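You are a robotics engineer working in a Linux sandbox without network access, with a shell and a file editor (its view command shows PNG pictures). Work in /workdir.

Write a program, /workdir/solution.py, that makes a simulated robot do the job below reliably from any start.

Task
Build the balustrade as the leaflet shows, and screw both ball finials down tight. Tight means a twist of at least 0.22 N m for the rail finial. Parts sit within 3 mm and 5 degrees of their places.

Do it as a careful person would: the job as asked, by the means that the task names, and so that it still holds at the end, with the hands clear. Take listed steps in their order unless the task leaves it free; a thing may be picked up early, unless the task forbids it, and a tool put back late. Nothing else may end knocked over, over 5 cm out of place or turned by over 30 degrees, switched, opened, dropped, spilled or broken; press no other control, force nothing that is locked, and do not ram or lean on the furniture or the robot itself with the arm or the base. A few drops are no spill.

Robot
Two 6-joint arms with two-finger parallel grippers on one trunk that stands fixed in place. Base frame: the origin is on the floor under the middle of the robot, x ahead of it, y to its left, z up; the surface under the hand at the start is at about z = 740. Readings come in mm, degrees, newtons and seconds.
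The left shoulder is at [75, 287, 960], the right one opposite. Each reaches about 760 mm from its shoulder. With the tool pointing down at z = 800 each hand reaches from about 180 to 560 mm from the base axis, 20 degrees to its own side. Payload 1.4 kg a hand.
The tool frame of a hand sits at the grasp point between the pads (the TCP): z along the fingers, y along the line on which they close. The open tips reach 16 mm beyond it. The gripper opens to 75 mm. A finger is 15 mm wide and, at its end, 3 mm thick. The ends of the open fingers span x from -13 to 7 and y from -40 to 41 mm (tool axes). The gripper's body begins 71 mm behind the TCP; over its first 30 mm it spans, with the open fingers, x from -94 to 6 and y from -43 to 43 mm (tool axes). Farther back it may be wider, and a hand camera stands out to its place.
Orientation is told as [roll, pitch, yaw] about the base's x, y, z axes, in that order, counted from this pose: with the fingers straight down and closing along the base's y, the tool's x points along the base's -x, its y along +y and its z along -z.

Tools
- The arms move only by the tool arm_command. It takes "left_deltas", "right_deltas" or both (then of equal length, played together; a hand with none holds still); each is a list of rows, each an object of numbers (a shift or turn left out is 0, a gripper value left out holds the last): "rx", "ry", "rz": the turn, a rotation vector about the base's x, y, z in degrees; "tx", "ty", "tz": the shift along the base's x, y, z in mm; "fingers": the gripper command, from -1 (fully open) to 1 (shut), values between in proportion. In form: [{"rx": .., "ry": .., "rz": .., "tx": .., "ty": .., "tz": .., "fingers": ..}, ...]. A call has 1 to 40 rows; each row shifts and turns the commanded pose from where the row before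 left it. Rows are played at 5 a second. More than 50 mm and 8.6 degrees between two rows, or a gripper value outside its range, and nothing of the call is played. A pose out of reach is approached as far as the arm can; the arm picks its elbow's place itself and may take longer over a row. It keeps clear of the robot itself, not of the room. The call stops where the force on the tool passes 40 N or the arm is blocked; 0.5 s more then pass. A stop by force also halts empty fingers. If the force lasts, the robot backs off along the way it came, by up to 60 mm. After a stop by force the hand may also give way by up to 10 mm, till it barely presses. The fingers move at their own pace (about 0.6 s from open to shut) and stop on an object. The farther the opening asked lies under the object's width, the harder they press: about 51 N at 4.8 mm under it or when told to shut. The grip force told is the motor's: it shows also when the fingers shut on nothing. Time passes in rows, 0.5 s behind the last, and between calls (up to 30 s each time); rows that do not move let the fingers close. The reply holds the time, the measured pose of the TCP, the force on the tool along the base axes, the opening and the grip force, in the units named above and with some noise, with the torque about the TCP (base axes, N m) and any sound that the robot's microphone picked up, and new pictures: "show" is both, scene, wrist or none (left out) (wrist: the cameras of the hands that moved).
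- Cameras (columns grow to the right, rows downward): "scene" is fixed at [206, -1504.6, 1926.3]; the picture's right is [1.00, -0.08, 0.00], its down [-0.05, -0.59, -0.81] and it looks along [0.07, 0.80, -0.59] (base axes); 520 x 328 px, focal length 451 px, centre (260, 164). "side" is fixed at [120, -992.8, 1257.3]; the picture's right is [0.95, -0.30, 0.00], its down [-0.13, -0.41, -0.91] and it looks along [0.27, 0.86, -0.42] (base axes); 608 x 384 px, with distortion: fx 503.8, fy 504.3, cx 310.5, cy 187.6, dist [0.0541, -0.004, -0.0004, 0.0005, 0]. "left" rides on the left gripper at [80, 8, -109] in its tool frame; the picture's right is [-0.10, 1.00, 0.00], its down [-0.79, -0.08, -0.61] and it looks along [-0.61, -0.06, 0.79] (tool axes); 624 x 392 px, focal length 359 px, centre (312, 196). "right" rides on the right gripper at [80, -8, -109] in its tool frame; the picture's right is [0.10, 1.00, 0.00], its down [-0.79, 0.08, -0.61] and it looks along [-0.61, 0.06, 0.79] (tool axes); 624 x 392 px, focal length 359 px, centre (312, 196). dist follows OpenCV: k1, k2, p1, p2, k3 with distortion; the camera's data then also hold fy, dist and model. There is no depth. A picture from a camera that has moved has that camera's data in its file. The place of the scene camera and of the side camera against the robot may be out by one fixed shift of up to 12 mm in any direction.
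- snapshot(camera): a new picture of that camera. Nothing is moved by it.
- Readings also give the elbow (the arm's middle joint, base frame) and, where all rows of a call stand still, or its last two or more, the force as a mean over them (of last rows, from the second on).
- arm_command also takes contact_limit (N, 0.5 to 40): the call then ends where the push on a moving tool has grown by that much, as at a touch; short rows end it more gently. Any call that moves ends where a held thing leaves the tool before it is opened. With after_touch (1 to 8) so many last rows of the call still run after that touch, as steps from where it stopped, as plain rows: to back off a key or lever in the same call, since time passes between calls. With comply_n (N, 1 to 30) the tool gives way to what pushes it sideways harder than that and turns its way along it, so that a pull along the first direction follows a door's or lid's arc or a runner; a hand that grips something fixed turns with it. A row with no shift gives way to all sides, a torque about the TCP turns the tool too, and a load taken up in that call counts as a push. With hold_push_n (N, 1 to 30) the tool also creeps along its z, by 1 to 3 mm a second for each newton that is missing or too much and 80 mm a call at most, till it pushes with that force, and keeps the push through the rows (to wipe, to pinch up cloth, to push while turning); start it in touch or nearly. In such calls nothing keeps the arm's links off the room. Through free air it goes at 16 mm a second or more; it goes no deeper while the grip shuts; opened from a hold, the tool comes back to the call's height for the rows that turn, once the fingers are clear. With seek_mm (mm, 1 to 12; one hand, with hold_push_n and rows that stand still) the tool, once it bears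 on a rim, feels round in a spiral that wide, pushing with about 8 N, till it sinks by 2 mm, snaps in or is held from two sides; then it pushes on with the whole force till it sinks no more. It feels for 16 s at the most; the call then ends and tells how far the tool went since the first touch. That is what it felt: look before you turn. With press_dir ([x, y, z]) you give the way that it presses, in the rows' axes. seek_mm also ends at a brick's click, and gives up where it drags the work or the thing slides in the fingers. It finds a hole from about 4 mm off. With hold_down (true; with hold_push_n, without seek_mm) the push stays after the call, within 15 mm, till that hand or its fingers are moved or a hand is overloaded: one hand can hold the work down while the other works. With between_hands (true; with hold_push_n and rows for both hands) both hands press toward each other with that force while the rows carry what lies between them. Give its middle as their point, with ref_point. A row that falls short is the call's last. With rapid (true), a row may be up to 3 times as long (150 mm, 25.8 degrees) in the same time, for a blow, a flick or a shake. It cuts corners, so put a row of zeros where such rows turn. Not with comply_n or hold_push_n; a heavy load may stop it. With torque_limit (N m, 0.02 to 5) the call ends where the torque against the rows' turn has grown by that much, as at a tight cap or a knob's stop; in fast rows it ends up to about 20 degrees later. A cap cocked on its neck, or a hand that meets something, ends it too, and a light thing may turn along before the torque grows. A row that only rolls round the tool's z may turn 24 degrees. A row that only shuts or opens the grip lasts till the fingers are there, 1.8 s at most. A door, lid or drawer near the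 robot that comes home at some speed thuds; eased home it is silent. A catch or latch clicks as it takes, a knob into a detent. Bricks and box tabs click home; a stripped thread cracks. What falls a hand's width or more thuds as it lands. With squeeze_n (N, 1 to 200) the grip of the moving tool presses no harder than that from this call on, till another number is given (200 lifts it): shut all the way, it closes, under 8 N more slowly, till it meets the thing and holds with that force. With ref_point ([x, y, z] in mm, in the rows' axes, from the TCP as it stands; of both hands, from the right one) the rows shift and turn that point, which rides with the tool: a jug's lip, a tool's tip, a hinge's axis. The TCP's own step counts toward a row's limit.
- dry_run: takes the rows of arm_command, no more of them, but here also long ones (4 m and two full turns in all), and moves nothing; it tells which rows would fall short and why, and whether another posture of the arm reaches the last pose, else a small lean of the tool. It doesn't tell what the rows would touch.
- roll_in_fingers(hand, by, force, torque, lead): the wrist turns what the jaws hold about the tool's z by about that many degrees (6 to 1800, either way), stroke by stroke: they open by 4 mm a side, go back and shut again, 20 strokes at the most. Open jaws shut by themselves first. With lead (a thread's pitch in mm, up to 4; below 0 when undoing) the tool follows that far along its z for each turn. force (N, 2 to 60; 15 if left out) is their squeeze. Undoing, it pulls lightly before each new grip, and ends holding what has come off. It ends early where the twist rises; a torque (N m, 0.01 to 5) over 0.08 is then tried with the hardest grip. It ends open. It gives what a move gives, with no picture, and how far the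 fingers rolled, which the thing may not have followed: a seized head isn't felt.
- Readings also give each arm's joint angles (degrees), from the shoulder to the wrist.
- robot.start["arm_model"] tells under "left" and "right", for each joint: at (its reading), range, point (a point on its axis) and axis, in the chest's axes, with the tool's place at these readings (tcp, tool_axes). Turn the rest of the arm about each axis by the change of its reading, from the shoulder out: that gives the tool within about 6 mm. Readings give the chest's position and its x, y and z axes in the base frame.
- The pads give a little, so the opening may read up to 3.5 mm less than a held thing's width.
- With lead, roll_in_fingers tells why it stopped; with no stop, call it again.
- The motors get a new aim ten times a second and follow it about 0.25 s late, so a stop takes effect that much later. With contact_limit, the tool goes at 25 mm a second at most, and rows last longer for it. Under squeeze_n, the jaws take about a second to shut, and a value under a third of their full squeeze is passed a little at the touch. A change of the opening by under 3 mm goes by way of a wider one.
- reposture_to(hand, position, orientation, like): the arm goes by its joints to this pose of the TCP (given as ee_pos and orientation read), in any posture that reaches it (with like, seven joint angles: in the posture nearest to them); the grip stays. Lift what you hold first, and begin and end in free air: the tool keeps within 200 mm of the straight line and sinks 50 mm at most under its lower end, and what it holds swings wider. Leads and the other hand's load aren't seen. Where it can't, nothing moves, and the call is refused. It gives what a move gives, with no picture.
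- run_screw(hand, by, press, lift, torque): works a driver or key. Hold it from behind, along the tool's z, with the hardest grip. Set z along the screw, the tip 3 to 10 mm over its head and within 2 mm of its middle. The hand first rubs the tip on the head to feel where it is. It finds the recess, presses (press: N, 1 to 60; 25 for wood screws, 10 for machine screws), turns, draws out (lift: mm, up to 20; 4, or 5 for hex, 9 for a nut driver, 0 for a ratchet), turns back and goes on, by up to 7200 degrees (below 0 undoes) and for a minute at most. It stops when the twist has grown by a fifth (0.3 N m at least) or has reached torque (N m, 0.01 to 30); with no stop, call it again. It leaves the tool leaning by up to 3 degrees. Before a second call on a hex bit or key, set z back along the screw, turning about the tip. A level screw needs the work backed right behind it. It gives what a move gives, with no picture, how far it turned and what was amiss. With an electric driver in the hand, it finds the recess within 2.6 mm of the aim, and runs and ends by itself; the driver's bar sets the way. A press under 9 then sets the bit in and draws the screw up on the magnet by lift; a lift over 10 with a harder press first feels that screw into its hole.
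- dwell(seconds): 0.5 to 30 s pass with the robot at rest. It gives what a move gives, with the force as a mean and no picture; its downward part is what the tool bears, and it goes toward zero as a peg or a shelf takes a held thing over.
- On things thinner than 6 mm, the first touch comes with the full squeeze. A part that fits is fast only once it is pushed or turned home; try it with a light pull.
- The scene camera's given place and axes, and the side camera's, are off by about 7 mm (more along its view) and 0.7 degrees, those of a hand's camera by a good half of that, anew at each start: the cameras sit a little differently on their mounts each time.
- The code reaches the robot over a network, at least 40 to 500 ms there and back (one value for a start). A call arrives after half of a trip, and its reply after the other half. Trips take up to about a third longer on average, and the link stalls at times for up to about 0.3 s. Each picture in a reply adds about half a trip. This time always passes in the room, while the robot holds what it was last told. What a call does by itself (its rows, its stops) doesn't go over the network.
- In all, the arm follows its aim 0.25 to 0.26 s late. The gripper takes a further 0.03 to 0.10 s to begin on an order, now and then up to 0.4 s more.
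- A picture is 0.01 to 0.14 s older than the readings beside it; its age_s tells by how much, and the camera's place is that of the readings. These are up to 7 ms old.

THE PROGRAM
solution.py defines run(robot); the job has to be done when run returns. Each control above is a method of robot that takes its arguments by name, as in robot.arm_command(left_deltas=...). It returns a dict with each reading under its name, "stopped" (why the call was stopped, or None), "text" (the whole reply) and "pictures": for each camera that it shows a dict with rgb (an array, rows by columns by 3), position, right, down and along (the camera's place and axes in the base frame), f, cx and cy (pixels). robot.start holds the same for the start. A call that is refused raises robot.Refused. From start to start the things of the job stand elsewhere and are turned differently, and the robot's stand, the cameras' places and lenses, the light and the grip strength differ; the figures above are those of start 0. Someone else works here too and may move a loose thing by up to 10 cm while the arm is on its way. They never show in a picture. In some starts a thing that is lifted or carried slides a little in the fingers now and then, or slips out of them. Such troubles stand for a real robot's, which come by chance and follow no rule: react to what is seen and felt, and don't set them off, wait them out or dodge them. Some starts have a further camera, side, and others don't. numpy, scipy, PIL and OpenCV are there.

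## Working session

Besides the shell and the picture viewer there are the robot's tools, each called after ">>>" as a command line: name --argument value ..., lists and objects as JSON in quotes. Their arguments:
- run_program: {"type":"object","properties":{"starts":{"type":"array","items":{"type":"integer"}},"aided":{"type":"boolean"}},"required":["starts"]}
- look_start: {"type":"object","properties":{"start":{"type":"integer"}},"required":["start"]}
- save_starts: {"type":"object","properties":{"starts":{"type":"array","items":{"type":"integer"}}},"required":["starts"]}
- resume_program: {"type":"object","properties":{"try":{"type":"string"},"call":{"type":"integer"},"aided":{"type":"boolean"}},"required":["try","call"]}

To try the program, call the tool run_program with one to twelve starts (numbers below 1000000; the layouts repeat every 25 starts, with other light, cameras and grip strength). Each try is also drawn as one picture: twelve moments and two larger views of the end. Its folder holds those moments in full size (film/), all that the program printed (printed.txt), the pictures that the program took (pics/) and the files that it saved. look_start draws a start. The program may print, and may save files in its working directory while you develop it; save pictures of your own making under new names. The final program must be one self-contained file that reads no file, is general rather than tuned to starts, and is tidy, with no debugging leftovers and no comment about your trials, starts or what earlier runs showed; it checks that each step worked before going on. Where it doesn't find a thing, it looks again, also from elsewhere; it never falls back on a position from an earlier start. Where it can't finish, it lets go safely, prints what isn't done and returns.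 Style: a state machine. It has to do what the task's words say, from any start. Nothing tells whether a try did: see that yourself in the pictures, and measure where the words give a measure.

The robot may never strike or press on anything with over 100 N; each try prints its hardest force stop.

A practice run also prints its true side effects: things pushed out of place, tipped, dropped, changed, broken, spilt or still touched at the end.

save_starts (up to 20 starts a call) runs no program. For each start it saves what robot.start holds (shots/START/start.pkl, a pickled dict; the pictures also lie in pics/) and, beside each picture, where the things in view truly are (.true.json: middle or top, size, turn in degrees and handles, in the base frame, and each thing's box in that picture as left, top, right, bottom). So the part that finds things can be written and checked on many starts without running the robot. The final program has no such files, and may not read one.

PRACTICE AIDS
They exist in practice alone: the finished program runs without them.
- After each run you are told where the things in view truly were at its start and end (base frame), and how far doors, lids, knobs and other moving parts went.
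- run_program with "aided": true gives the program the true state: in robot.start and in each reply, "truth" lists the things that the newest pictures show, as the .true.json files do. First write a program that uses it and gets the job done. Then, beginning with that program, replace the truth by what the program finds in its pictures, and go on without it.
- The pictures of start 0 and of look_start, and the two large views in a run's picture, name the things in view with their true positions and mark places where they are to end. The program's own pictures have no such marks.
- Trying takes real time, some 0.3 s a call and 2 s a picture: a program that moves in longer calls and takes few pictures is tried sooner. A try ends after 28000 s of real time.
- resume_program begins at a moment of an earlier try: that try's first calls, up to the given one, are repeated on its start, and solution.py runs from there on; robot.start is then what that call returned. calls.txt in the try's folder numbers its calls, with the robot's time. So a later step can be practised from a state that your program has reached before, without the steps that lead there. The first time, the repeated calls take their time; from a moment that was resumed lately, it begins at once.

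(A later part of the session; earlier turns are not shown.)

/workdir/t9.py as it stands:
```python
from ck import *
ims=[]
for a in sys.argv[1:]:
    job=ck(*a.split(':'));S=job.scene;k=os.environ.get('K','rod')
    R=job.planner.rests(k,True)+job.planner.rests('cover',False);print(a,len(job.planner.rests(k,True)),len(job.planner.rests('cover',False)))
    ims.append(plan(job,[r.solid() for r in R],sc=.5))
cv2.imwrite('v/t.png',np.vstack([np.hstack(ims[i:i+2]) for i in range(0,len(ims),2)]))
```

```bash
cd /workdir && cat src/65_scene* && cat src/60_chart*
```

```text
# ---------------------------------------------------------------- what is known of the bench

TABLE = Solid(np.array([400.0, 0, TABLE_Z - 50]), (1400, 1400, 50))
SHOULDERS = np.array([[60.0, 300], [60, -300]])


def reach_to(points):
    """Distance over the bench from each of the two shoulders."""
    return norm(np.asarray(points)[..., None, :2] - SHOULDERS)


def squared_up(axis):
    """An axis that is as good as upright, made upright."""
    return UP * np.sign(axis[2]) if abs(axis[2]) > 0.99 else axis


class Scene:
    """Reads the chart's marks as the base and the parts, and keeps track of the furniture and the filled seats."""

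    def __init__(self, arms):
        self.arms, self.seats, self.furniture = arms, leaflet_seats(), {}
        self.eye, self.floor, self.chart = Eye(), Floor(), Chart(arms, self.seats)

    def sightings(self, view):
        return self.eye.read(view, view.camera()[1][2], self.chart.expected(view))

    def absorb(self, view):
        self.chart.absorb(view, self.sightings(view))
        self.floor.absorb(view)
        return view

    def calibrate(self, views):
        """Takes in the first pictures: roughly in several orders, then once more from the most consistent outcome."""
        shots, charts = [(view, self.sightings(view)) for view in views], []
        for _ in range(3):
            charts.append(Chart(self.arms, self.seats))
            for i in RANDOM.permutation(len(shots)):
                charts[-1].absorb(*shots[i])
        self.chart = min(charts, key=lambda chart: chart.started)
        self.chart.start_over()
        for view in views:
            self.absorb(view)

    def fit_furniture(self):
        self.furniture = {surface: [solid for pose in self.floor.fit(surface) for solid in furniture(surface, pose)]
                          for surface, piece in PIECES.items() if piece.count}

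    def fresh(self, marks):
        """Whether the last picture showed any of these marks."""
        return any(mark.seen == self.chart.pictures for mark in marks)

    @property
    def base(self):
        return next((Base(self.chart.value(mark)) for mark in self.chart.of("base")), None)

    def on_axis(self, point, xs=(-POST_X, -HOLE_X, 0, HOLE_X, POST_X)):
        """Whether a point lies over the base, on the line of a post or a rod."""
        base, raised = self.base, point[2] > TABLE_Z + BEAM_TOP
        return bool(base) and raised and any(norm((point - base.point(x, 0))[:2]) < 10 for x in xs)

    def base_marks(self):
        """The base and all that sits on it."""
        return self.chart.of("base") + [mark for mark in self.chart.of(*SPANS) if self.on_axis(self.chart.value(mark))]

    def base_shown(self):
        """How many features of the base, and of what sits on it, the last picture showed."""
        marks = self.base_marks()
        return sum(mark in marks for mark in self.chart.matched)

    def loosen_base(self, amount):
        """Allows for the base having slid, with all that sits on it."""
        self.chart.loosen(self.base_marks(), amount * FLAT, amount / 2 * UP, self.base.point(0, 0))

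    def move_base(self, pose):
        """Takes the base to stand at a new pose; what sits on it will be seen anew."""
        mark, *riders = self.base_marks()
        self.chart.drop(*riders)
        self.chart.state[self.chart.slot(mark)] = pose

    def on_line(self, seat, height):
        """A seat's part with its middle at this height; the line follows a rod that leans in its hole."""
        part = replace(self.base.seated(seat), centre=self.base.point(seat.x, height))
        rod = self.occupant(replace(seat, kind="rod")) if seat.top == ROD_TOP else None
        if rod:
            lean = self.chart.value(rod.marks[0]) - self.base.point(seat.x, 0)
            part.centre += lean * FLAT * min(1.0, (height - BEAM_TOP) / (seat.entry - BEAM_TOP))
        return part

    def open_seats(self, kind=None):
        return [seat for seat in self.seats if not seat.filled and kind in (None, seat.kind)]

    def occupant(self, seat):
        """The best-seen part of the seat's kind on the seat's line, at whatever height and either way up."""
        return next((part for part in self.parts(seat.kind)
                     if abs(part.tilt - 90) > 70 and self.on_axis(part.centre, [seat.x])), None)

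    def is_in(self, seat, since=-1):
        """Whether the seat's part has been seen down in it and the right way up, later than in picture `since`."""
        part, unscrewed = self.occupant(seat), seat.kind == "finial" and not seat.filled
        return (bool(part) and min(mark.seen for mark in part.marks) > since and part.tilt < 90
                and -4 < part.centre[2] - TABLE_Z - seat.z < 4 + (THREAD_LENGTH + 2) * unscrewed)

    def parts(self, kind):
        """The parts of a kind outside the hands, the most trusted first."""
        value, parts = self.chart.value, []
        marks = self.chart.of(MARKED_BY[kind])
        while marks:
            mark = marks.pop(0)
            if kind in ROUND_KINDS:
                axis = UP * np.sign(mark.axis()[2]) if mark.levelled else squared_up(mark.axis())
                axis = -axis if SHAPES[kind].reversible and axis[2] < 0 else axis
                parts.append(Part(kind, value(mark), axes_along(axis), (mark,)))
                continue
            length, inward = (SHAPES["rod"].height, -mark.axis()) if kind == "rod" else (2 * POST_X, mark.axis())
            mate = next((other for other in marks if abs(norm(value(other) - value(mark)) - length) < 10
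                         and angle_between(value(other) - value(mark), inward) < 30), None)
            if mate:
                marks.remove(mate)
                ends = sorted((mark, mate), key=lambda end: -value(end)[2])
                along, middle = unit(value(ends[1]) - value(ends[0])), (value(mark) + value(mate)) / 2
                if kind == "rod":
                    parts.append(Part(kind, middle, axes_along(-along), tuple(ends)))
                else:
                    axes = about(2, heading(along)) @ about(1, angle_between(along, UP) - 90)
                    parts.append(Part(kind, middle - SHAPES[kind].height / 2 * axes[:, 2], axes, tuple(ends)))
            elif kind == "rod":
                axis = UP if value(mark)[2] > TABLE_Z + 168 else -inward
                parts.append(Part(kind, value(mark) - length / 2 * axis, axes_along(axis), (mark,)))
        return parts

    def unseated(self, kind):
        """The credible parts of a kind that are in no seat; one that hangs over its seat is among them."""
        tried = [seat.x for seat in self.open_seats(kind) if seat.tried]
        return [part for part in self.parts(kind) if max(mark.credit for mark in part.marks) > 0.45
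                and (not self.on_axis(part.centre) or self.on_axis(part.centre, tried))]

    def wanted(self, kind):
        """How many parts of a kind should still lie on the bench."""
        return len(self.open_seats(kind)) - sum(bool(arm.held) and arm.held.kind == kind for arm in self.arms)

    def loose(self, kind):
        return self.unseated(kind)[:self.wanted(kind)]

    def next_seat(self):
        """The next in the leaflet's order; within a step, the farthest comes first."""
        return min(self.open_seats(), key=lambda seat: (seat.step, -round(self.base.point(seat.x, 0)[0] / 50)))

    def missing(self):
        """The kinds of which not every part is accounted for."""
        return [kind for kind in SHAPES if len(self.loose(kind)) < self.wanted(kind)]

    def floors(self):
        """What parts rest on."""
        return ([TABLE] + sum((self.furniture.get(surface, []) for surface in ("board", "rest", "holder")), [])
                + (self.base.footing() if self.base else []))

    def on_bench(self, points):
        """Whether points lie among the things that stand on the bench, and so cannot be beyond its edge."""
        standing = self.floors()[1:] + self.furniture.get("leaflet", [])[:1] + [
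            part.solid() for kind in SHAPES for part in self.loose(kind) if part.marks[0].levelled]
        sides = ConvexHull(np.vstack([solid.corners()[:, :2] for solid in standing])).equations
        return (points[..., :2] @ sides[:, :2].T + sides[:, 2]).max(-1) < -8

    def fixtures(self):
        base = self.base
        return self.furniture.get("leaflet", []) + (
            base.posts() + [base.seated(seat).solid() for seat in self.seats if seat.filled] if base else [])

    def things(self, without=()):
        """What stands in the way, but for the part with these marks."""
        return self.fixtures() + [part.solid() for kind in SHAPES for part in self.loose(kind)
                                  if not set(part.marks) & set(without)]

    def solids(self):
        return self.floors() + self.things()

    def suspects(self):
        """Parts seen beyond their number: where a thing has been moved, its old place is still the more trusted."""
        return [part.solid() for kind in SHAPES for part in self.unseated(kind)[self.wanted(kind):]]

    def refreshed(self, part):
        """The part where its marks now are, turned no more than they demand."""
        if any(mark not in self.chart.marks for mark in part.marks):
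            raise Trouble(f"the {part.kind} is no longer where it was")
        new = np.array([self.chart.value(mark) for mark in part.marks])
        landmarks = np.array([point for _, point, _ in part.landmarks()])
        old = landmarks[norm(new[:, None] - landmarks).argmin(1)]
        correction = turn_onto(new[1] - new[0], old[1] - old[0]) if len(new) == 2 else np.eye(3)
        return replace(part, centre=new.mean(0) + correction @ (part.centre - old.mean(0)), axes=correction @ part.axes)

    def marked(self, part, carrier, sigma, credit):
        """The part with new marks in place of its old ones."""
        self.chart.drop(*part.marks)
        marks, buried = [], part.kind == "rod" and not carrier and part.tilt < 20
        for kind, point, axis in part.landmarks()[:1 if buried else 2]:
            marks.append(self.chart.add(Mark(kind, carrier, credit), point, sigma))
            marks[-1].vote(axis, 1.0, 0.3)
        return replace(part, marks=tuple(marks))

    def take_up(self, arm, part):
        """Notes that a part is now in the hand, where the pads have centred and squared it."""
        place, axes = arm.pose()
        held = axes.T @ part.axes
        held = replace(part, centre=(part.centre - place) @ axes * [1, 0, 1], axes=turn_onto(EY, held[:, 1]) @ held)
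        arm.held = self.marked(held, arm, 0.3, 1.0)
        self.allow_sliding(arm, 1.0)

    def allow_sliding(self, arm, amount):
        self.chart.loosen(arm.held.marks, amount * np.array([0.7, 0.1, 0.7]), [0.3, amount, 0.3], 5 * UP)

    def let_go(self, arm, lands=None):
        """Notes that the hand is empty, and where its part should have come to rest."""
        self.chart.drop(*arm.held.marks)
        arm.held, arm.weight = None, 0.0
        return lands and self.marked(replace(lands, marks=()), None, 2.0, 0.5)


# ---------------------------------------------------------------- where things are

MARKED_BY = {kind: kind for kind in ROUND_KINDS} | {"rod": "tip", "rail": "eye"}


def standing_levels(kind):
    """Heights at which a sighted thing is found when it stands upright."""
    if kind in ROUND_KINDS:
        return [floor + SHAPES[kind].height / 2 for floor in (TABLE_Z, BOARD_Z)]
    return [TABLE_Z + offset[2] for feature, offset in BASE_FEATURES if feature == kind][:1]


@dataclass(eq=False)
class Mark:
    """A point that is followed from picture to picture. In a hand, its place and axis count in tool axes."""
    kind: str
    carrier: Arm = None
    credit: float = 0.0
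    seen: int = -1          # number of the last picture that showed it
    levelled: bool = False
    spread: np.ndarray = field(default_factory=lambda: np.zeros((3, 3)))
    top: np.ndarray = field(default_factory=lambda: np.zeros(3))

    def vote(self, axis, sense, weight):
        self.spread = 0.9 * self.spread + weight * np.outer(axis, axis)
        self.top = 0.9 * self.top + weight * sense * axis

    def axis(self):
        axis = np.linalg.eigh(self.spread)[1][:, 2]
        sense = axis @ self.top / (np.trace(self.spread) + 1e-9)
        if self.kind in ROUND_KINDS and not self.carrier and abs(axis[2]) < 0.4:    # a lying part slopes one way only
            sense += np.clip(12 * axis[2] * np.cos(np.radians(SHAPES[self.kind].lying[0])), -0.8, 0.8)
        return axis * np.copysign(1, sense)


class Chart:
    """A Kalman filter over both arms' build errors and all marks. The base is one mark: x, y and yaw."""

    def __init__(self, arms, seats):
        self.arms, self.seats, self.marks, self.pictures = arms, seats, [], 0
        self.rough, self.started = True, 0      # whether this is a first pass, and how many marks were started
        self.matched = []                       # the known marks in the last picture, once for each feature shown
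        self.seeking_base = False               # whether the base may have left the place where it was
        self.postures = {arm: np.zeros(6) for arm in arms}
        self.state = np.tile(Build.USUAL, 2)
        self.doubt = np.diag(np.tile(Build.SPREAD, 2) ** 2)
        self.rebuild()

    def slot(self, owner):
        if isinstance(owner, Arm):
            return len(Build.USUAL) * self.arms.index(owner) + np.arange(len(Build.USUAL))
        return 2 * len(Build.USUAL) + 3 * self.marks.index(owner) + np.arange(3)

    def value(self, mark):
        return self.state[self.slot(mark)]

    def place(self, mark):
        if mark.carrier is None:
            return self.value(mark)
        place, axes = mark.carrier.pose()
        return place + axes @ self.value(mark)

    def sigma(self, mark):
        return np.sqrt(np.diag(self.doubt)[self.slot(mark)])

    def of(self, *kinds):
        """Marks outside the hands, the most trusted first."""
        marks = [mark for mark in self.marks if mark.kind in kinds and mark.carrier is None]
        return sorted(marks, key=lambda mark: (-mark.credit, -mark.seen))

    def add(self, mark, value, sigma):
        self.marks.append(mark)
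        self.started += 1
        self.state, self.doubt = np.r_[self.state, value], np.pad(self.doubt, (0, 3))
        self.doubt[self.slot(mark), self.slot(mark)] = np.square(sigma)
        return mark

    def loosen(self, marks, shift, twist=(0, 0, 0), pivot=np.zeros(3)):
        """The marks may have moved as one body: by this much along each axis, and by this much about the pivot."""
        moves = [riding(self.value(mark) - pivot) for mark in marks]
        moves = np.vstack([np.vstack([move[:2] * [1, 1, 0, 0, 0, 1], np.eye(6)[5]]) if mark.kind == "base" else move
                           for mark, move in zip(marks, moves)]) * np.r_[shift, twist]
        slots = np.ravel([self.slot(mark) for mark in marks])
        self.doubt[np.ix_(slots, slots)] += moves @ moves.T

    def drop(self, *marks):
        for mark in marks:
            if mark in self.marks:
                keep = np.setdiff1d(np.arange(len(self.state)), self.slot(mark))
                self.state, self.doubt = self.state[keep], self.doubt[np.ix_(keep, keep)]
                self.marks.remove(mark)

    def features(self):
        """All that a picture may show: (mark, kind, offset on the base)."""
        return [(mark, kind, offset) for mark in self.marks
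                for kind, offset in (BASE_FEATURES if mark.kind == "base" else [(mark.kind, None)])]

    def expected(self, view):
        """Rays and angular sizes of the features that should be in the picture."""
        place, axes = view.camera()
        points = [Base(self.value(mark)).point(offset[0], offset[2]) if mark.kind == "base" else self.place(mark)
                  for mark, _, offset in self.features()]
        seen = [(point - place) @ axes for point in points]
        return [(unit(v), SPANS[kind] / norm(v)) for v, (_, kind, _) in zip(seen, self.features())
                if view.shows(v, 0) and 50 < norm(v) < 450]

    def linearise(self, view, state, pairs):
        """Misses (across the ray, and in log distance), their slopes and their noise for (sighting, feature) pairs."""
        builds = {arm: Build(arm.build.side, state[self.slot(arm)]) for arm in view.slopes}
        eye, eye_axes = builds[view.arm].camera(view.joints, view.way)
        hands = {arm: build.tool(arm.joints, arm.leaning()) for arm, build in builds.items() if arm.held}
        misses, slopes, noises = [], [], []
        for sighting, (mark, _, offset) in pairs:
            slot, moves = self.slot(mark), np.zeros((3, len(state)))
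            point, moves[:, slot] = state[slot], np.eye(3)
            if mark.kind == "base":
                lever = about(2, point[2]) @ offset
                point, moves[:, slot[2]] = np.r_[point[:2], TABLE_Z] + lever, riding(lever)[:, 5]
            elif mark.carrier:
                hand, moves[:, slot] = hands[mark.carrier]
                point = hand + moves[:, slot] @ point
                moves[:, self.slot(mark.carrier)] = riding(point - hand) @ view.slopes[mark.carrier][0]
            moves[:, self.slot(view.arm)] -= riding(point - eye) @ view.slopes[view.arm][1]
            seen = (point - eye) @ eye_axes
            across, distance = turn_onto(sighting.ray)[:, :2].T, norm(seen)
            misses.append(np.r_[-across @ seen / distance, np.log(sighting.distance / distance)])
            by_seen = np.vstack([across - np.outer(across @ seen, seen) / distance ** 2, seen / distance]) / distance
            slopes.append(by_seen @ eye_axes.T @ moves)
            bearing = np.hypot(sighting.blur * SPANS[sighting.kind], 0.25) / sighting.distance
            noises.append([bearing, bearing, 0.015 + 0.8 * sighting.blur])
        return np.ravel(misses), np.vstack(slopes), np.ravel(noises) ** 2

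    def pair_up(self, view, sightings):
        """The likeliest set of pairs: each match narrows down where the other things should appear."""
        pairs = [(s, feature) for s in sightings for feature in self.features() if feature[1] == s.kind]
        if not pairs:
            return []
        misses, slopes, noises = self.linearise(view, self.state, pairs)
        every = np.arange(len(pairs))

        def gains(misses, spread):
            blocks, each = spread.reshape(len(pairs), 3, -1, 3)[every, :, every], misses.reshape(-1, 3)
            surprise = np.sum(each * np.linalg.solve(blocks, each[..., None])[..., 0], 1)
            vagueness = np.linalg.slogdet(blocks + 1e-12 * np.eye(3))[1]
            return np.where(np.abs(each).max(1) < 0.5, -0.5 * (surprise + vagueness) - 1, -1)

        def follow_from(first, misses, spread):
            chosen, total, free = [], 0.0, np.ones(len(pairs), bool)
            while (gain := gains(misses, spread)[first]) > 0 and free[first]:
                chosen, total = chosen + [pairs[first]], total + gain
                sighting, (mark, _, offset) = pairs[first]
                free &= [s is not sighting and (f[0] is not mark or f[2] is not offset) for s, f in pairs]
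                rows = 3 * first + np.arange(3)
                pull = np.linalg.solve(spread[np.ix_(rows, rows)], spread[rows]).T
                misses = misses - pull @ misses[rows]
                spread = spread - pull @ spread[rows] + np.diag(np.isin(np.arange(len(misses)), rows))
                first = np.argmax(np.where(free, gains(misses, spread), -9))
            return total, chosen

        spread = slopes @ self.doubt @ slopes.T + 2 * np.diag(noises)
        return max((follow_from(first, misses, spread) for first in np.argsort(-gains(misses, spread))[:6]),
                   key=lambda outcome: outcome[0])[1]

    def absorb(self, view, sightings):
        """Takes in a picture: corrects builds and marks, starts new marks and discredits those that are gone."""
        self.pictures += 1
        postures = {arm: arm.joints for arm in self.arms if arm.held} | {view.arm: view.joints}
        self.age(postures)
        view.slopes = {arm: arm.build.slopes(joints) for arm, joints in postures.items()}
        pairs = self.pair_up(view, sightings)
        place, axes = view.camera()
        for sighting in sightings:
            point = place + axes @ sighting.ray * sighting.distance
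            if all(sighting is not paired for paired, _ in pairs) and self.could_be_new(sighting, point):
                mark = self.add(Mark(sighting.kind), point, 100)
                pairs.append((sighting, (mark, mark.kind, None)))
        if pairs:
            self.correct(view, pairs)
        axes = view.camera()[1]
        for sighting, (mark, _, _) in pairs:
            mark.credit, mark.seen = min(mark.credit + sighting.quality, 3.0), self.pictures
            axis = axes @ sighting.axis @ (mark.carrier.pose()[1] if mark.carrier else np.eye(3))
            mark.vote(axis, sighting.sense, sighting.quality * (0.03 / sighting.blur) ** 2)
            self.level(mark)
        self.matched = [mark for _, (mark, _, _) in pairs if mark.credit > 1]
        self.rebuild()
        self.discredit(view, sightings)
        self.find_base()

    def could_be_new(self, sighting, point):
        """Whether an unmatched sighting is clear, and lies where such a thing can be."""
        kind, slack = sighting.kind, 10 + 0.12 * sighting.distance
        if sighting.quality < 0.5 or sighting.distance > 800 or norm(point[:2]) > 950 or point[2] < TABLE_Z - slack:
            return False
        if kind in BASE_KINDS:
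            return (self.seeking_base or not self.of("base")) and abs(point[2] - standing_levels(kind)[0]) < slack
        if any(mark.carrier and mark.kind == kind and norm(self.place(mark) - point) < 45 for mark in self.marks):
            return False
        seats = [Base(self.value(mark)).point(seat.x + end, 0) for mark in self.of("base") for seat in self.seats
                 if seat.tried and MARKED_BY[seat.kind] == kind
                 for end in ((-POST_X, POST_X) if seat.kind == "rail" else (0,))]
        if any(norm((point - seat)[:2]) < slack for seat in seats):
            return True
        return point[2] < (TABLE_Z + ROD_TOP if kind == "tip" else BOARD_Z + 30) + slack

    def age(self, postures):
        """All drifts a little from picture to picture, and an arm's passing offsets fade as it moves."""
        for arm, joints in postures.items():
            slot, kept = self.slot(arm)[24:], 0.93 * np.exp(-np.abs(joints - self.postures[arm]).max() / 20)
            self.postures[arm] = joints
            self.state[slot] *= kept
            self.doubt[slot] *= kept
            self.doubt[:, slot] *= kept
            self.doubt[slot, slot] += (1 - kept ** 2) * Build.SPREAD[24:] ** 2
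        drifts = [[0.08, 0.08, 0.02 if mark.levelled or mark.kind == "base" else 0.08] for mark in self.marks]
        self.doubt += np.diag(np.r_[np.tile(0.008 * Build.SPREAD, 2), np.ravel(drifts)] ** 2)
        self.rebuild()

    def rebuild(self):
        for arm in self.arms:
            arm.build = Build(arm.build.side, self.state[self.slot(arm)])

    def correct(self, view, pairs):
        state = self.state
        for round_ in range(3):
            misses, slopes, noises = self.linearise(view, state, pairs)
            if round_:
                noises = noises * np.repeat(np.maximum(1, np.sum((misses ** 2 / noises).reshape(-1, 3), 1) / 5), 3)
            gain = np.linalg.solve(slopes @ self.doubt @ slopes.T + np.diag(noises), slopes @ self.doubt).T
            state = self.state + gain @ (misses + slopes @ (state - self.state))
        doubt = self.doubt - gain @ slopes @ self.doubt
        self.state, self.doubt = state, (doubt + doubt.T) / 2
        self.rebuild()

    def level(self, mark):
        """Pins an upright thing's height, once only one of its usual heights fits."""
        if self.rough or mark.levelled or mark.carrier or (mark.kind in ROUND_KINDS and abs(mark.axis()[2]) < 0.985):
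            return
        slot = self.slot(mark)[2]
        height, sigma = self.state[slot], self.sigma(mark)[2]
        fitting = [z for z in standing_levels(mark.kind) if abs(z - height) < 2.5 * sigma + 1]
        if len(fitting) == 1 and (sigma < 2 or mark.kind not in ROUND_KINDS):
            gain = self.doubt[slot] / (sigma ** 2 + 0.1)
            self.state = self.state + gain * (fitting[0] - height)
            self.doubt = self.doubt - np.outer(gain, self.doubt[slot])
            mark.levelled = True

    def discredit(self, view, sightings):
        """A mark loses credit where the picture shows bare furniture, or another thing, in its place."""
        place, axes = view.camera()
        for mark in self.of(*SPANS):
            point = self.value(mark)
            seen = (point - place) @ axes
            if mark.seen == self.pictures or not view.shows(seen, 15) or norm(seen) > 600:
                continue
            bare = view.bare_at(point - 10 * mark.axis() * (mark.kind in ("tip", "stud", "shoulder")))
            taken = any(norm(np.cross(seen, s.ray)) < 0.7 * SPANS[mark.kind] and s.quality > 0.7
                        and abs(s.distance - norm(seen)) < 0.15 * norm(seen) for s in sightings)
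            if self.sigma(mark).max() < 12 + 0.02 * norm(seen) and (bare or taken):
                mark.credit -= min(1.6, 350 / norm(seen)) * (1 if bare else 0.6)
                if mark.credit <= 0:
                    self.drop(mark)

    def find_base(self):
        """Joins stray holes, shoulders and studs into a base, which replaces one that is being sought."""
        strays, old = self.of(*BASE_KINDS), self.of("base")
        if len(strays) < 3 or (old and not self.seeking_base):
            return
        points = np.array([self.value(mark)[:2] for mark in strays])
        guesses = np.array([(i, offset[0]) for i, mark in enumerate(strays)
                            for kind, offset in BASE_FEATURES if kind == mark.kind])
        index, along = guesses[:, 0].astype(int), guesses[:, 1]
        a, b = np.nonzero((along[:, None] > along) & (index[:, None] != index))
        ways = unit(points[index[a]] - points[index[b]])
        centres = (points[index[a]] + points[index[b]] - ways * (along[a] + along[b])[:, None]) / 2
        fits = norm(centres[:, None] + ways[:, None] * along[:, None] - points[index]) < 9
        scores = fits @ [min(strays[i].credit, 1.5) for i in index] * fits[np.arange(len(a)), a]
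        for mark in old:
            scores[norm(centres - self.value(mark)[:2]) > 150] = 0
        if len(a) and scores.max() > 2.6:
            best = scores.argmax()
            yaw = self.value(old[0])[2] if old else 0
            yaw += (heading(ways[best]) - yaw + 90) % 180 - 90
            sigma = 3 + 2 * min(self.sigma(strays[i]).max() for i in index[fits[best]])
            self.drop(*old, *strays)
            self.add(Mark("base", credit=3.0, seen=self.pictures), np.r_[centres[best], yaw], [sigma, sigma, 4])

    def start_over(self):
        """Keeps the estimates as first guesses only, so that pictures taken before calibration can be taken in anew."""
        self.rough = False
        self.drop(*[mark for mark in self.marks if mark.credit < 1.2])
        self.doubt = np.diag(np.r_[np.tile(Build.SPREAD, 2), np.full(3 * len(self.marks), 8.0)] ** 2)
        for mark in self.marks:
            mark.credit = 0.1
        self.rebuild()
```

```bash
cd /workdir && python3 t9.py 026_333:230 026_358:255 026_339:390 026_346:148; cat x4.py; cat x2.py; cat x3.py; cat devrun.py
```

```text
026_333:230 8 12
026_358:255 7 11
026_339:390 6 9
026_346:148 10 12
def nearest_true(point):
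    T=[(k,t) for t in REC.last.get('truth') or [] for k in ROUND_KINDS if NAMES[k] in t['name']]
    return min(T,key=lambda x:norm(point-x[1]['centre']),default=(None,None))
_sightings=Scene.sightings
def sightings(scene,view):
    S=_sightings(scene,view)
    if REC.job.state is not State.SURVEY:
        c,R=view.camera()
        for s in S:
            k,t=nearest_true(c+R@s.ray*s.distance)
            if s.kind in ROUND_KINDS and t and k!=s.kind and norm(np.cross(t['centre']-c,R@s.ray))<10 and abs(norm(t['centre']-c)/s.distance-1)<.35:
                say('MISREAD',k,s.kind,'t%d'%t['tilt']);s.kind,s.distance=k,norm(t['centre']-c)
    return S
Scene.sightings=sightings
def truth_fix(r,chart,view,S):
    if REC.job.state is State.SURVEY: return
    for m in chart.of(*ROUND_KINDS):
        t=true(m.kind,chart.value(m))
        if t and norm(chart.value(m)-t['centre'])<15 and not SHAPES[m.kind].reversible:
            ax=about(2,heading(m.axis()))@about(1,t['tilt'])@UP;m.spread=np.outer(ax,ax);m.top=ax
hook(Chart,'absorb',after=truth_fix)
def views_of(job,point,n,slopes=(22,82)):
    for _ in range(n):
        with suppress(Trouble): job.lookout.inspect(np.array(point,float),RANDOM.uniform(*slopes),np.array([170,230])*RANDOM.uniform(.8,1.3),np.r_[unit_at(RANDOM.uniform(0,360)),0])
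def repose(job,kind,tilts):
    P,sc=job.planner,job.scene;near=np.array([380,0,760.])
    def choice(): return min(sc.loose(kind),key=lambda p:reach_to(p.centre).min()+300*(abs(p.tilt-tilts[0])<15),default=None)
    if not choice(): return say('no',kind)
    views_of(job,choice().centre,1,(45,65));part=choice()
    if not part: return say('no',kind)
    grips=Grips.all_for(kind);grips.costs=grips.costs+RANDOM.uniform(0,2,len(grips.costs));start=P.picking(part,grips);sh=part.shape
    for tilt in tilts:
        spots=sorted(P.rests(kind,False,part.marks),key=lambda r:norm(r.centre-near))[:3];h=sh.lying[1] if tilt==sh.lying[0] else sh.height/2*abs(np.cos(np.radians(tilt)))+sh.radius*np.sin(np.radians(tilt))
        rests=[Part(kind,r.centre+(h-sh.height/2)*UP,about(2,yaw)@about(1,tilt)) for r in spots for yaw in(RANDOM.uniform(0,60)+np.arange(0,360,60) if 0<tilt<180 else[0])]
        cost,end,*how=P.cheapest(start,[(s,RANDOM.uniform(0,1)) for s in P.resting(rests,grips,part.marks,wanted=np.isfinite(start.costs),drops=(0,4,10,20,35) if kind in('cover','cup') else(0,3,6))],grips)
        if np.isfinite(cost): break
    else: return say('no way',kind,tilts)
    move=job.move=P.move(start,grips,*how,end.part);arm=move.arm;job.hands.pick(move);say('to',tilt)
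    for _ in range(2):
        for _ in range(30):
            p=np.array([RANDOM.uniform(280,480),arm.build.side*RANDOM.uniform(30,300),RANDOM.uniform(830,990)]);j=arm.build.solve(p,tool_axes(heading(p-arm.build.root)+RANDOM.uniform(-60,60),RANDOM.uniform(0,70)))
            if joint_room(j)>8 and arm.room(j[None],sc.solids())[0]>30:
                with suppress(NoWay): job.lookout.engage(arm).travel(j,sc.solids(),rest=1);sc.allow_sliding(arm,1);job.lookout.look(arm);views_of(job,sc.chart.place(arm.held.marks[0]),1,(10,60));break
    rest,drop=end.part.turned(end.turns[how[0],how[1]]),end.drops[how[0],how[1]];place,axes=hand_pose(rest,arm.held)
    job.hands.come_over(arm,place+(LIFT+drop)*UP,axes);arm.settle(place+(drop+8)*UP,axes,20*UP,2.0,tries=2);arm.slide(place+(drop or -1.5)*UP,step=3,rest=1);job.hands.release(arm,rest,rest.centre[2]+LIFT)
    views_of(job,rest.centre,1);t=true(kind,rest.centre)
    if t: say('lies t%d'%t['tilt']);views_of(job,t['centre'],(9 if t['tilt']>170 and kind=='urn' else 6) if t['tilt']>20 else 1)
def EXP(job):
    job.state=State.CHOOSE
    T={tuple(t['centre']):t for v in REC.views for t in v['truth'] or [] if t['tilt']>25 and not any(k in t['name'] for k in('plain','base','bead'))}
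    for p,t in T.items(): views_of(job,p,12 if 'urn' in t['name'] else 6)
    for kind,tilts in(('urn',(100,83)),('cup',(107,100,90,80)),('finial',(79,)),('cover',(120,110,100)),('urn',(180,170,83)),('cup',(180,160,107)),('sleeve',(90,)),('collar',(90,)),('urn',(83,)),('finial',(79,)),('urn',(180,0,83)),('bead',(90,)),('cup',(107,0))):
        try: repose(job,kind,tilts)
        except(Trouble,REC.Refused) as e:
            say('TROUBLE',e)
            with suppress(Trouble,REC.Refused):
                job.recover()
                for arm in job.arms:
                    if arm.held: job.hands.set_down(job.move)
        builtins.print('%d/%d'%(REC.last['clock'],REC.n),*LOG,file=open('dev.txt','a'));LOG.clear()
        if any(arm.held for arm in job.arms): break
    job.state=State.DONE
ODD=8
def EXP(job):
    T={tuple(t['centre']):t for v in REC.views for t in v['truth'] or [] if t['tilt']>25 and not any(k in t['name'] for k in('plain','base'))}
    for p in T:
        for _ in range(ODD):
            with suppress(Trouble): job.lookout.inspect(np.array(p,float),RANDOM.uniform(25,80),np.array([170,230])*RANDOM.uniform(.8,1.3),np.r_[unit_at(RANDOM.uniform(0,360)),0])
_follow=Arm.follow
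def follow(arm,goals,*a,**k):
    if REC.last['clock']>TMAX+250: raise RuntimeError('time')
    try: r=_follow(arm,goals,*a,**k)
    except Stopped:
        r=next(q for _,n,_,q,*_ in REC.log[::-1] if n=='arm_command')
        if 'torque_limit' in k: twist(arm,r,'S:'+str(r['stopped'])[:30])
        raise
    if REC.job.state is State.TIGHTEN and k.get('rest')==2: twist(arm,r,'')
    if REC.job.state is State.PLACE_BASE and np.any(k.get('push',0)): say('F',k['push'][:2].round(),(arm.pose()[0]-arm.aimed_pose()[0]).round())
    return r
def twist(arm,r,note):
    t=true('finial',arm.pose()[0]);say('|%.2f'%r[arm.name+'_moment'][2],t and '%d %d'%(t['centre'][2]-740,t['yaw']),note,*[l for l in r['text'].split('\n') if 'heard' in l or 'crack' in l])
Arm.follow=follow
DROPS={};DROPPING=lambda:START in DROPSTARTS
_run_along=Arm.run_along
def run_along(arm,curve,**k):
    key=REC.job.seat and id(REC.job.seat)
    if arm.held and DROPPING() and key not in DROPS:
        DROPS[key]=RANDOM.random()<(.2 if arm.held.kind=='rail' else .45)
        if DROPS[key]:
            n=max(2,int(len(curve)*RANDOM.uniform(0,.9)));_run_along(arm,curve[:n])
            say('DROP',arm.held.kind,arm.pose()[0].round());arm.follow(curve[n:n+1],fingers=fingers_for(arm.gap+20),rest=3);arm.grip(SHUT);arm.anchor();raise Stopped('dropped')
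    return _run_along(arm,curve,**k)
Arm.run_along=run_along
def extra(state,job):
    if state is State.PICK and DROPPING():
        p=job.move.part;t=true(p.kind,p.centre)
        if t: say('true',np.round(t['centre']),'t%d'%t['tilt'])
        if t and p.kind not in LONG_KINDS and t['tilt']>20 and tuple(np.round(t['centre'])) not in DROPS:
            DROPS[tuple(np.round(t['centre']))]=1
            for _ in range(6):
                with suppress(Trouble): job.lookout.inspect(np.array(t['centre'],float),RANDOM.uniform(25,80),np.array([170,230])*RANDOM.uniform(.8,1.3),np.r_[unit_at(RANDOM.uniform(0,360)),0])
hook(Job,'choose',after=extra)
ODD=0
import pickle,os,time,gzip,glob,traceback,builtins
np.set_printoptions(precision=1,suppress=True,linewidth=170)
SETUP=None;EXP=None;START=int(os.getcwd().split('start')[-1]) if 'start' in os.getcwd() else 0;MAXT=6;TMAX=4000;UNTIL=99
NAMES={'cover':'cover','rod':'plain','sleeve':'sleeve','cup':'cup','urn':'urn','bead':'bead','rail':'top rail','collar':'collar','finial':'rail finial','base':'base'}
LOG=[]
def say(*a): LOG.append(' '.join(str(x) for x in a))
class Rec:
    def __init__(s,robot): s.r=robot;s.start=s.last=robot.start;s.Refused=robot.Refused;s.log=[];s.n=0;s.views=[];s.job=None
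    def __getattr__(s,n):
        def f(**k):
            s.n+=1;r=getattr(s.r,n)(**k);q={a:b for a,b in r.items() if a!='pictures'};q['wall']=time.time()
            s.log.append((s.n,n,{a:(len(b) if 'deltas' in a else b) for a,b in k.items()},q,s.job and s.job.state.name,s.job and {a.name:(a.command.copy(),a.goal.copy(),a.build.errors) for a in s.job.arms}))
            if 'clock' in r: s.last=r
            return r
        return f
def true(kind,near):
    T=[t for t in REC.last.get('truth') or [] if NAMES[kind] in t['name']]
    return min(T,key=lambda t:norm(np.subtract(t['centre'],near)),default=None)
def err(kind,p):
    t=true(kind,p);return p-t['centre'] if t and norm(p-t['centre'])<60 else np.full(3,np.nan)
def rel(kind,seat,scene):
    t,b=true(kind,scene.base.point(seat.x,seat.top)),true('base',scene.base.point(0,100))
    if not(t and b): return ''
    A=about(2,b['yaw']);A=A*np.sign(A[:,0]@scene.base.axes[:,0]);d=(np.subtract(t['centre'],b['centre'])@A)[:2]-[seat.x,0]
    return f"true {d.round(1)} z{t['centre'][2]-740:.0f} t{t['tilt']:.0f}" if norm(d)<50 else ''
def hook(cls,name,before=None,after=None):
    f=getattr(cls,name);static=isinstance(cls.__dict__[name],staticmethod)
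    def g(*a,**k):
        if before: before(*a,**k)
        r=f(*a,**k)
        if after: after(r,*a,**k)
        return r
    setattr(cls,name,staticmethod(g) if static else g)
def on_picture(v,arm):
    o=arm.other;v.rec=dict(h=arm.name,j=v.joints,way=v.way,gap=arm.gap,oj=o.joints,oway=o.leaning(),ogap=o.gap,truth=REC.last.get('truth'),call=REC.n,focal=v.focal,state=REC.job.state.name,clock=REC.last['clock']);REC.views.append(v.rec)
def on_absorb(r,chart,view,S):
    sc=REC.job.scene
    view.rec.update(E=np.array([a.build.errors for a in chart.arms]),S=[(s.kind,s.ray,s.distance,s.blur,s.axis,s.sense,s.quality) for s in S],
        marks=[(m.kind,m.carrier and m.carrier.name,chart.value(m),chart.place(m),m.axis(),m.credit,m.seen==chart.pictures,chart.sigma(m)) for m in chart.marks],
        held={a.name:(a.held.kind,a.held.centre,a.held.axes) for a in chart.arms if a.held},filled=[s.filled for s in sc.seats])
    del view.rec['S'][40:]
def on_load(r,hands,arm,*a):
    p,A=arm.pose();h=arm.held;say('load',h.centre,'e',err(h.kind,p+A@h.centre),'seen',[m.seen-hands.scene.chart.pictures if m.seen>=0 else 'no' for m in h.marks])
def on_entry(hands,arm,*a): say('entry',rel(arm.held.kind,REC.job.seat,REC.job.scene))
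hook(Arm,'picture',after=on_picture);hook(Chart,'absorb',after=on_absorb);hook(Hands,'study_load',after=on_load);hook(Hands,'lower',on_entry)
hook(Hands,'start_thread',lambda s,arm,*a:on_entry(0,arm))
hook(Hands,'wiggle',lambda arm,place,axes,r:say('WIGGLE',r,'%.1f'%(arm.pose()[0][2]-place[2])))
hook(Hands,'pick',lambda s,m:say(m.part.kind,m.arm.name[0].upper()+'%d'%round(np.degrees(np.arctan2(-m.grip.axes[0,2],-m.grip.axes[2,2]))),m.part.centre.round(),'t%d'%m.part.tilt,'REST' if m.rest else ''))
hook(Scene,'take_up',lambda s,arm,part:say('e',err(part.kind,part.centre),'gap',arm.gap))
hook(Hands,'fit',lambda s,arm,seat,t,drop,helped:say('x%d'%seat.x,'drop%d'%drop))
hook(Hands,'release',lambda s,arm,*a:say('rel',rel(arm.held.kind,REC.job.seat,s.scene) if REC.job.state is State.FIT else ''))
hook(Hands,'tow',lambda s,arm,st,ax,end,pull:say('tow',arm.name,'h%d L%d'%(st[2]-740,angle_between(ax[:,2],-UP)),end,pull.round(),s.scene.base.pose,'->',towed(s.scene.base.pose,end,pull)),lambda r,s,*a:say('now',s.scene.base.pose))
hook(Job,'look_at',after=lambda p,job,seat:say('look',p,(q:=job.scene.occupant(seat)) and '%.1f t%d'%(q.centre[2]-740,q.tilt),rel(seat.kind,seat,job.scene)))
class Saver(pickle.Pickler):
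    def persistent_id(s,o):
        if isinstance(o,type) and globals().get(o.__name__) is o and o.__module__==__name__: return ('c',o.__name__)
        if isinstance(o,State): return ('s',o.name)
        if isinstance(o,Rec): return ('r',)
        if isinstance(o,Eye): return ('e',)
        if isinstance(o,np.ndarray) and o.size>1e5 and o.dtype==np.float32: return ('a',o.shape,o.astype('f2').tobytes())
class Loader(pickle.Unpickler):
    def persistent_load(s,p): return globals()[p[1]] if p[0]=='c' else State[p[1]] if p[0]=='s' else REC if p[0]=='r' else Eye() if p[0]=='e' else np.frombuffer(p[2],'f2').reshape(p[1]).astype('f')
def run(robot):
    global REC,print
    REC=Rec(robot);print=say;troubles=0;t0=time.process_time()
    if robot.start['clock']>1:
        f=sorted(glob.glob('/workdir/runs/*/ck_*_%.1f.gz'%robot.start['clock']))[-1];job=Loader(gzip.open(f)).load();REC.n=int(f.split('_')[-2])
    else: job=Job(REC)
    REC.job=job;progress=None
    if SETUP: SETUP(job)
    try:
        while job.state is not State.DONE:
            st=job.state;job.advance();troubles+=any(x.startswith('Trouble') for x in LOG)
            if st is State.SURVEY and EXP: EXP(job)
            if LOG or st is State.SEARCH: builtins.print('%d/%d'%(REC.last['clock'],REC.n),st.name,*LOG,file=open('dev.txt','a'));LOG.clear()
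            if job.state is State.TAKE_STOCK and progress!=(progress:=([(s.filled,s.tight) for s in job.scene.seats],job.pulls)):
                with gzip.open('ck_%d_%.1f.gz'%(REC.n,REC.last['clock']),'wb',1) as f: Saver(f).dump(job)
                pickle.dump((REC.log,REC.views),open('log.pkl','wb'))
            if troubles>MAXT or REC.last['clock']>TMAX or min([s.step for s in job.scene.open_seats()],default=0)>UNTIL or os.path.exists('/workdir/STOP'): break
    except Exception: builtins.print(*LOG,traceback.format_exc(),file=open('dev.txt','a'))
    pickle.dump((REC.log,REC.views),open('log.pkl','wb'))
    builtins.print('filled',sum(s.filled+s.tight for s in job.scene.seats),'troubles',troubles,'cpu %d'%(time.process_time()-t0))
```

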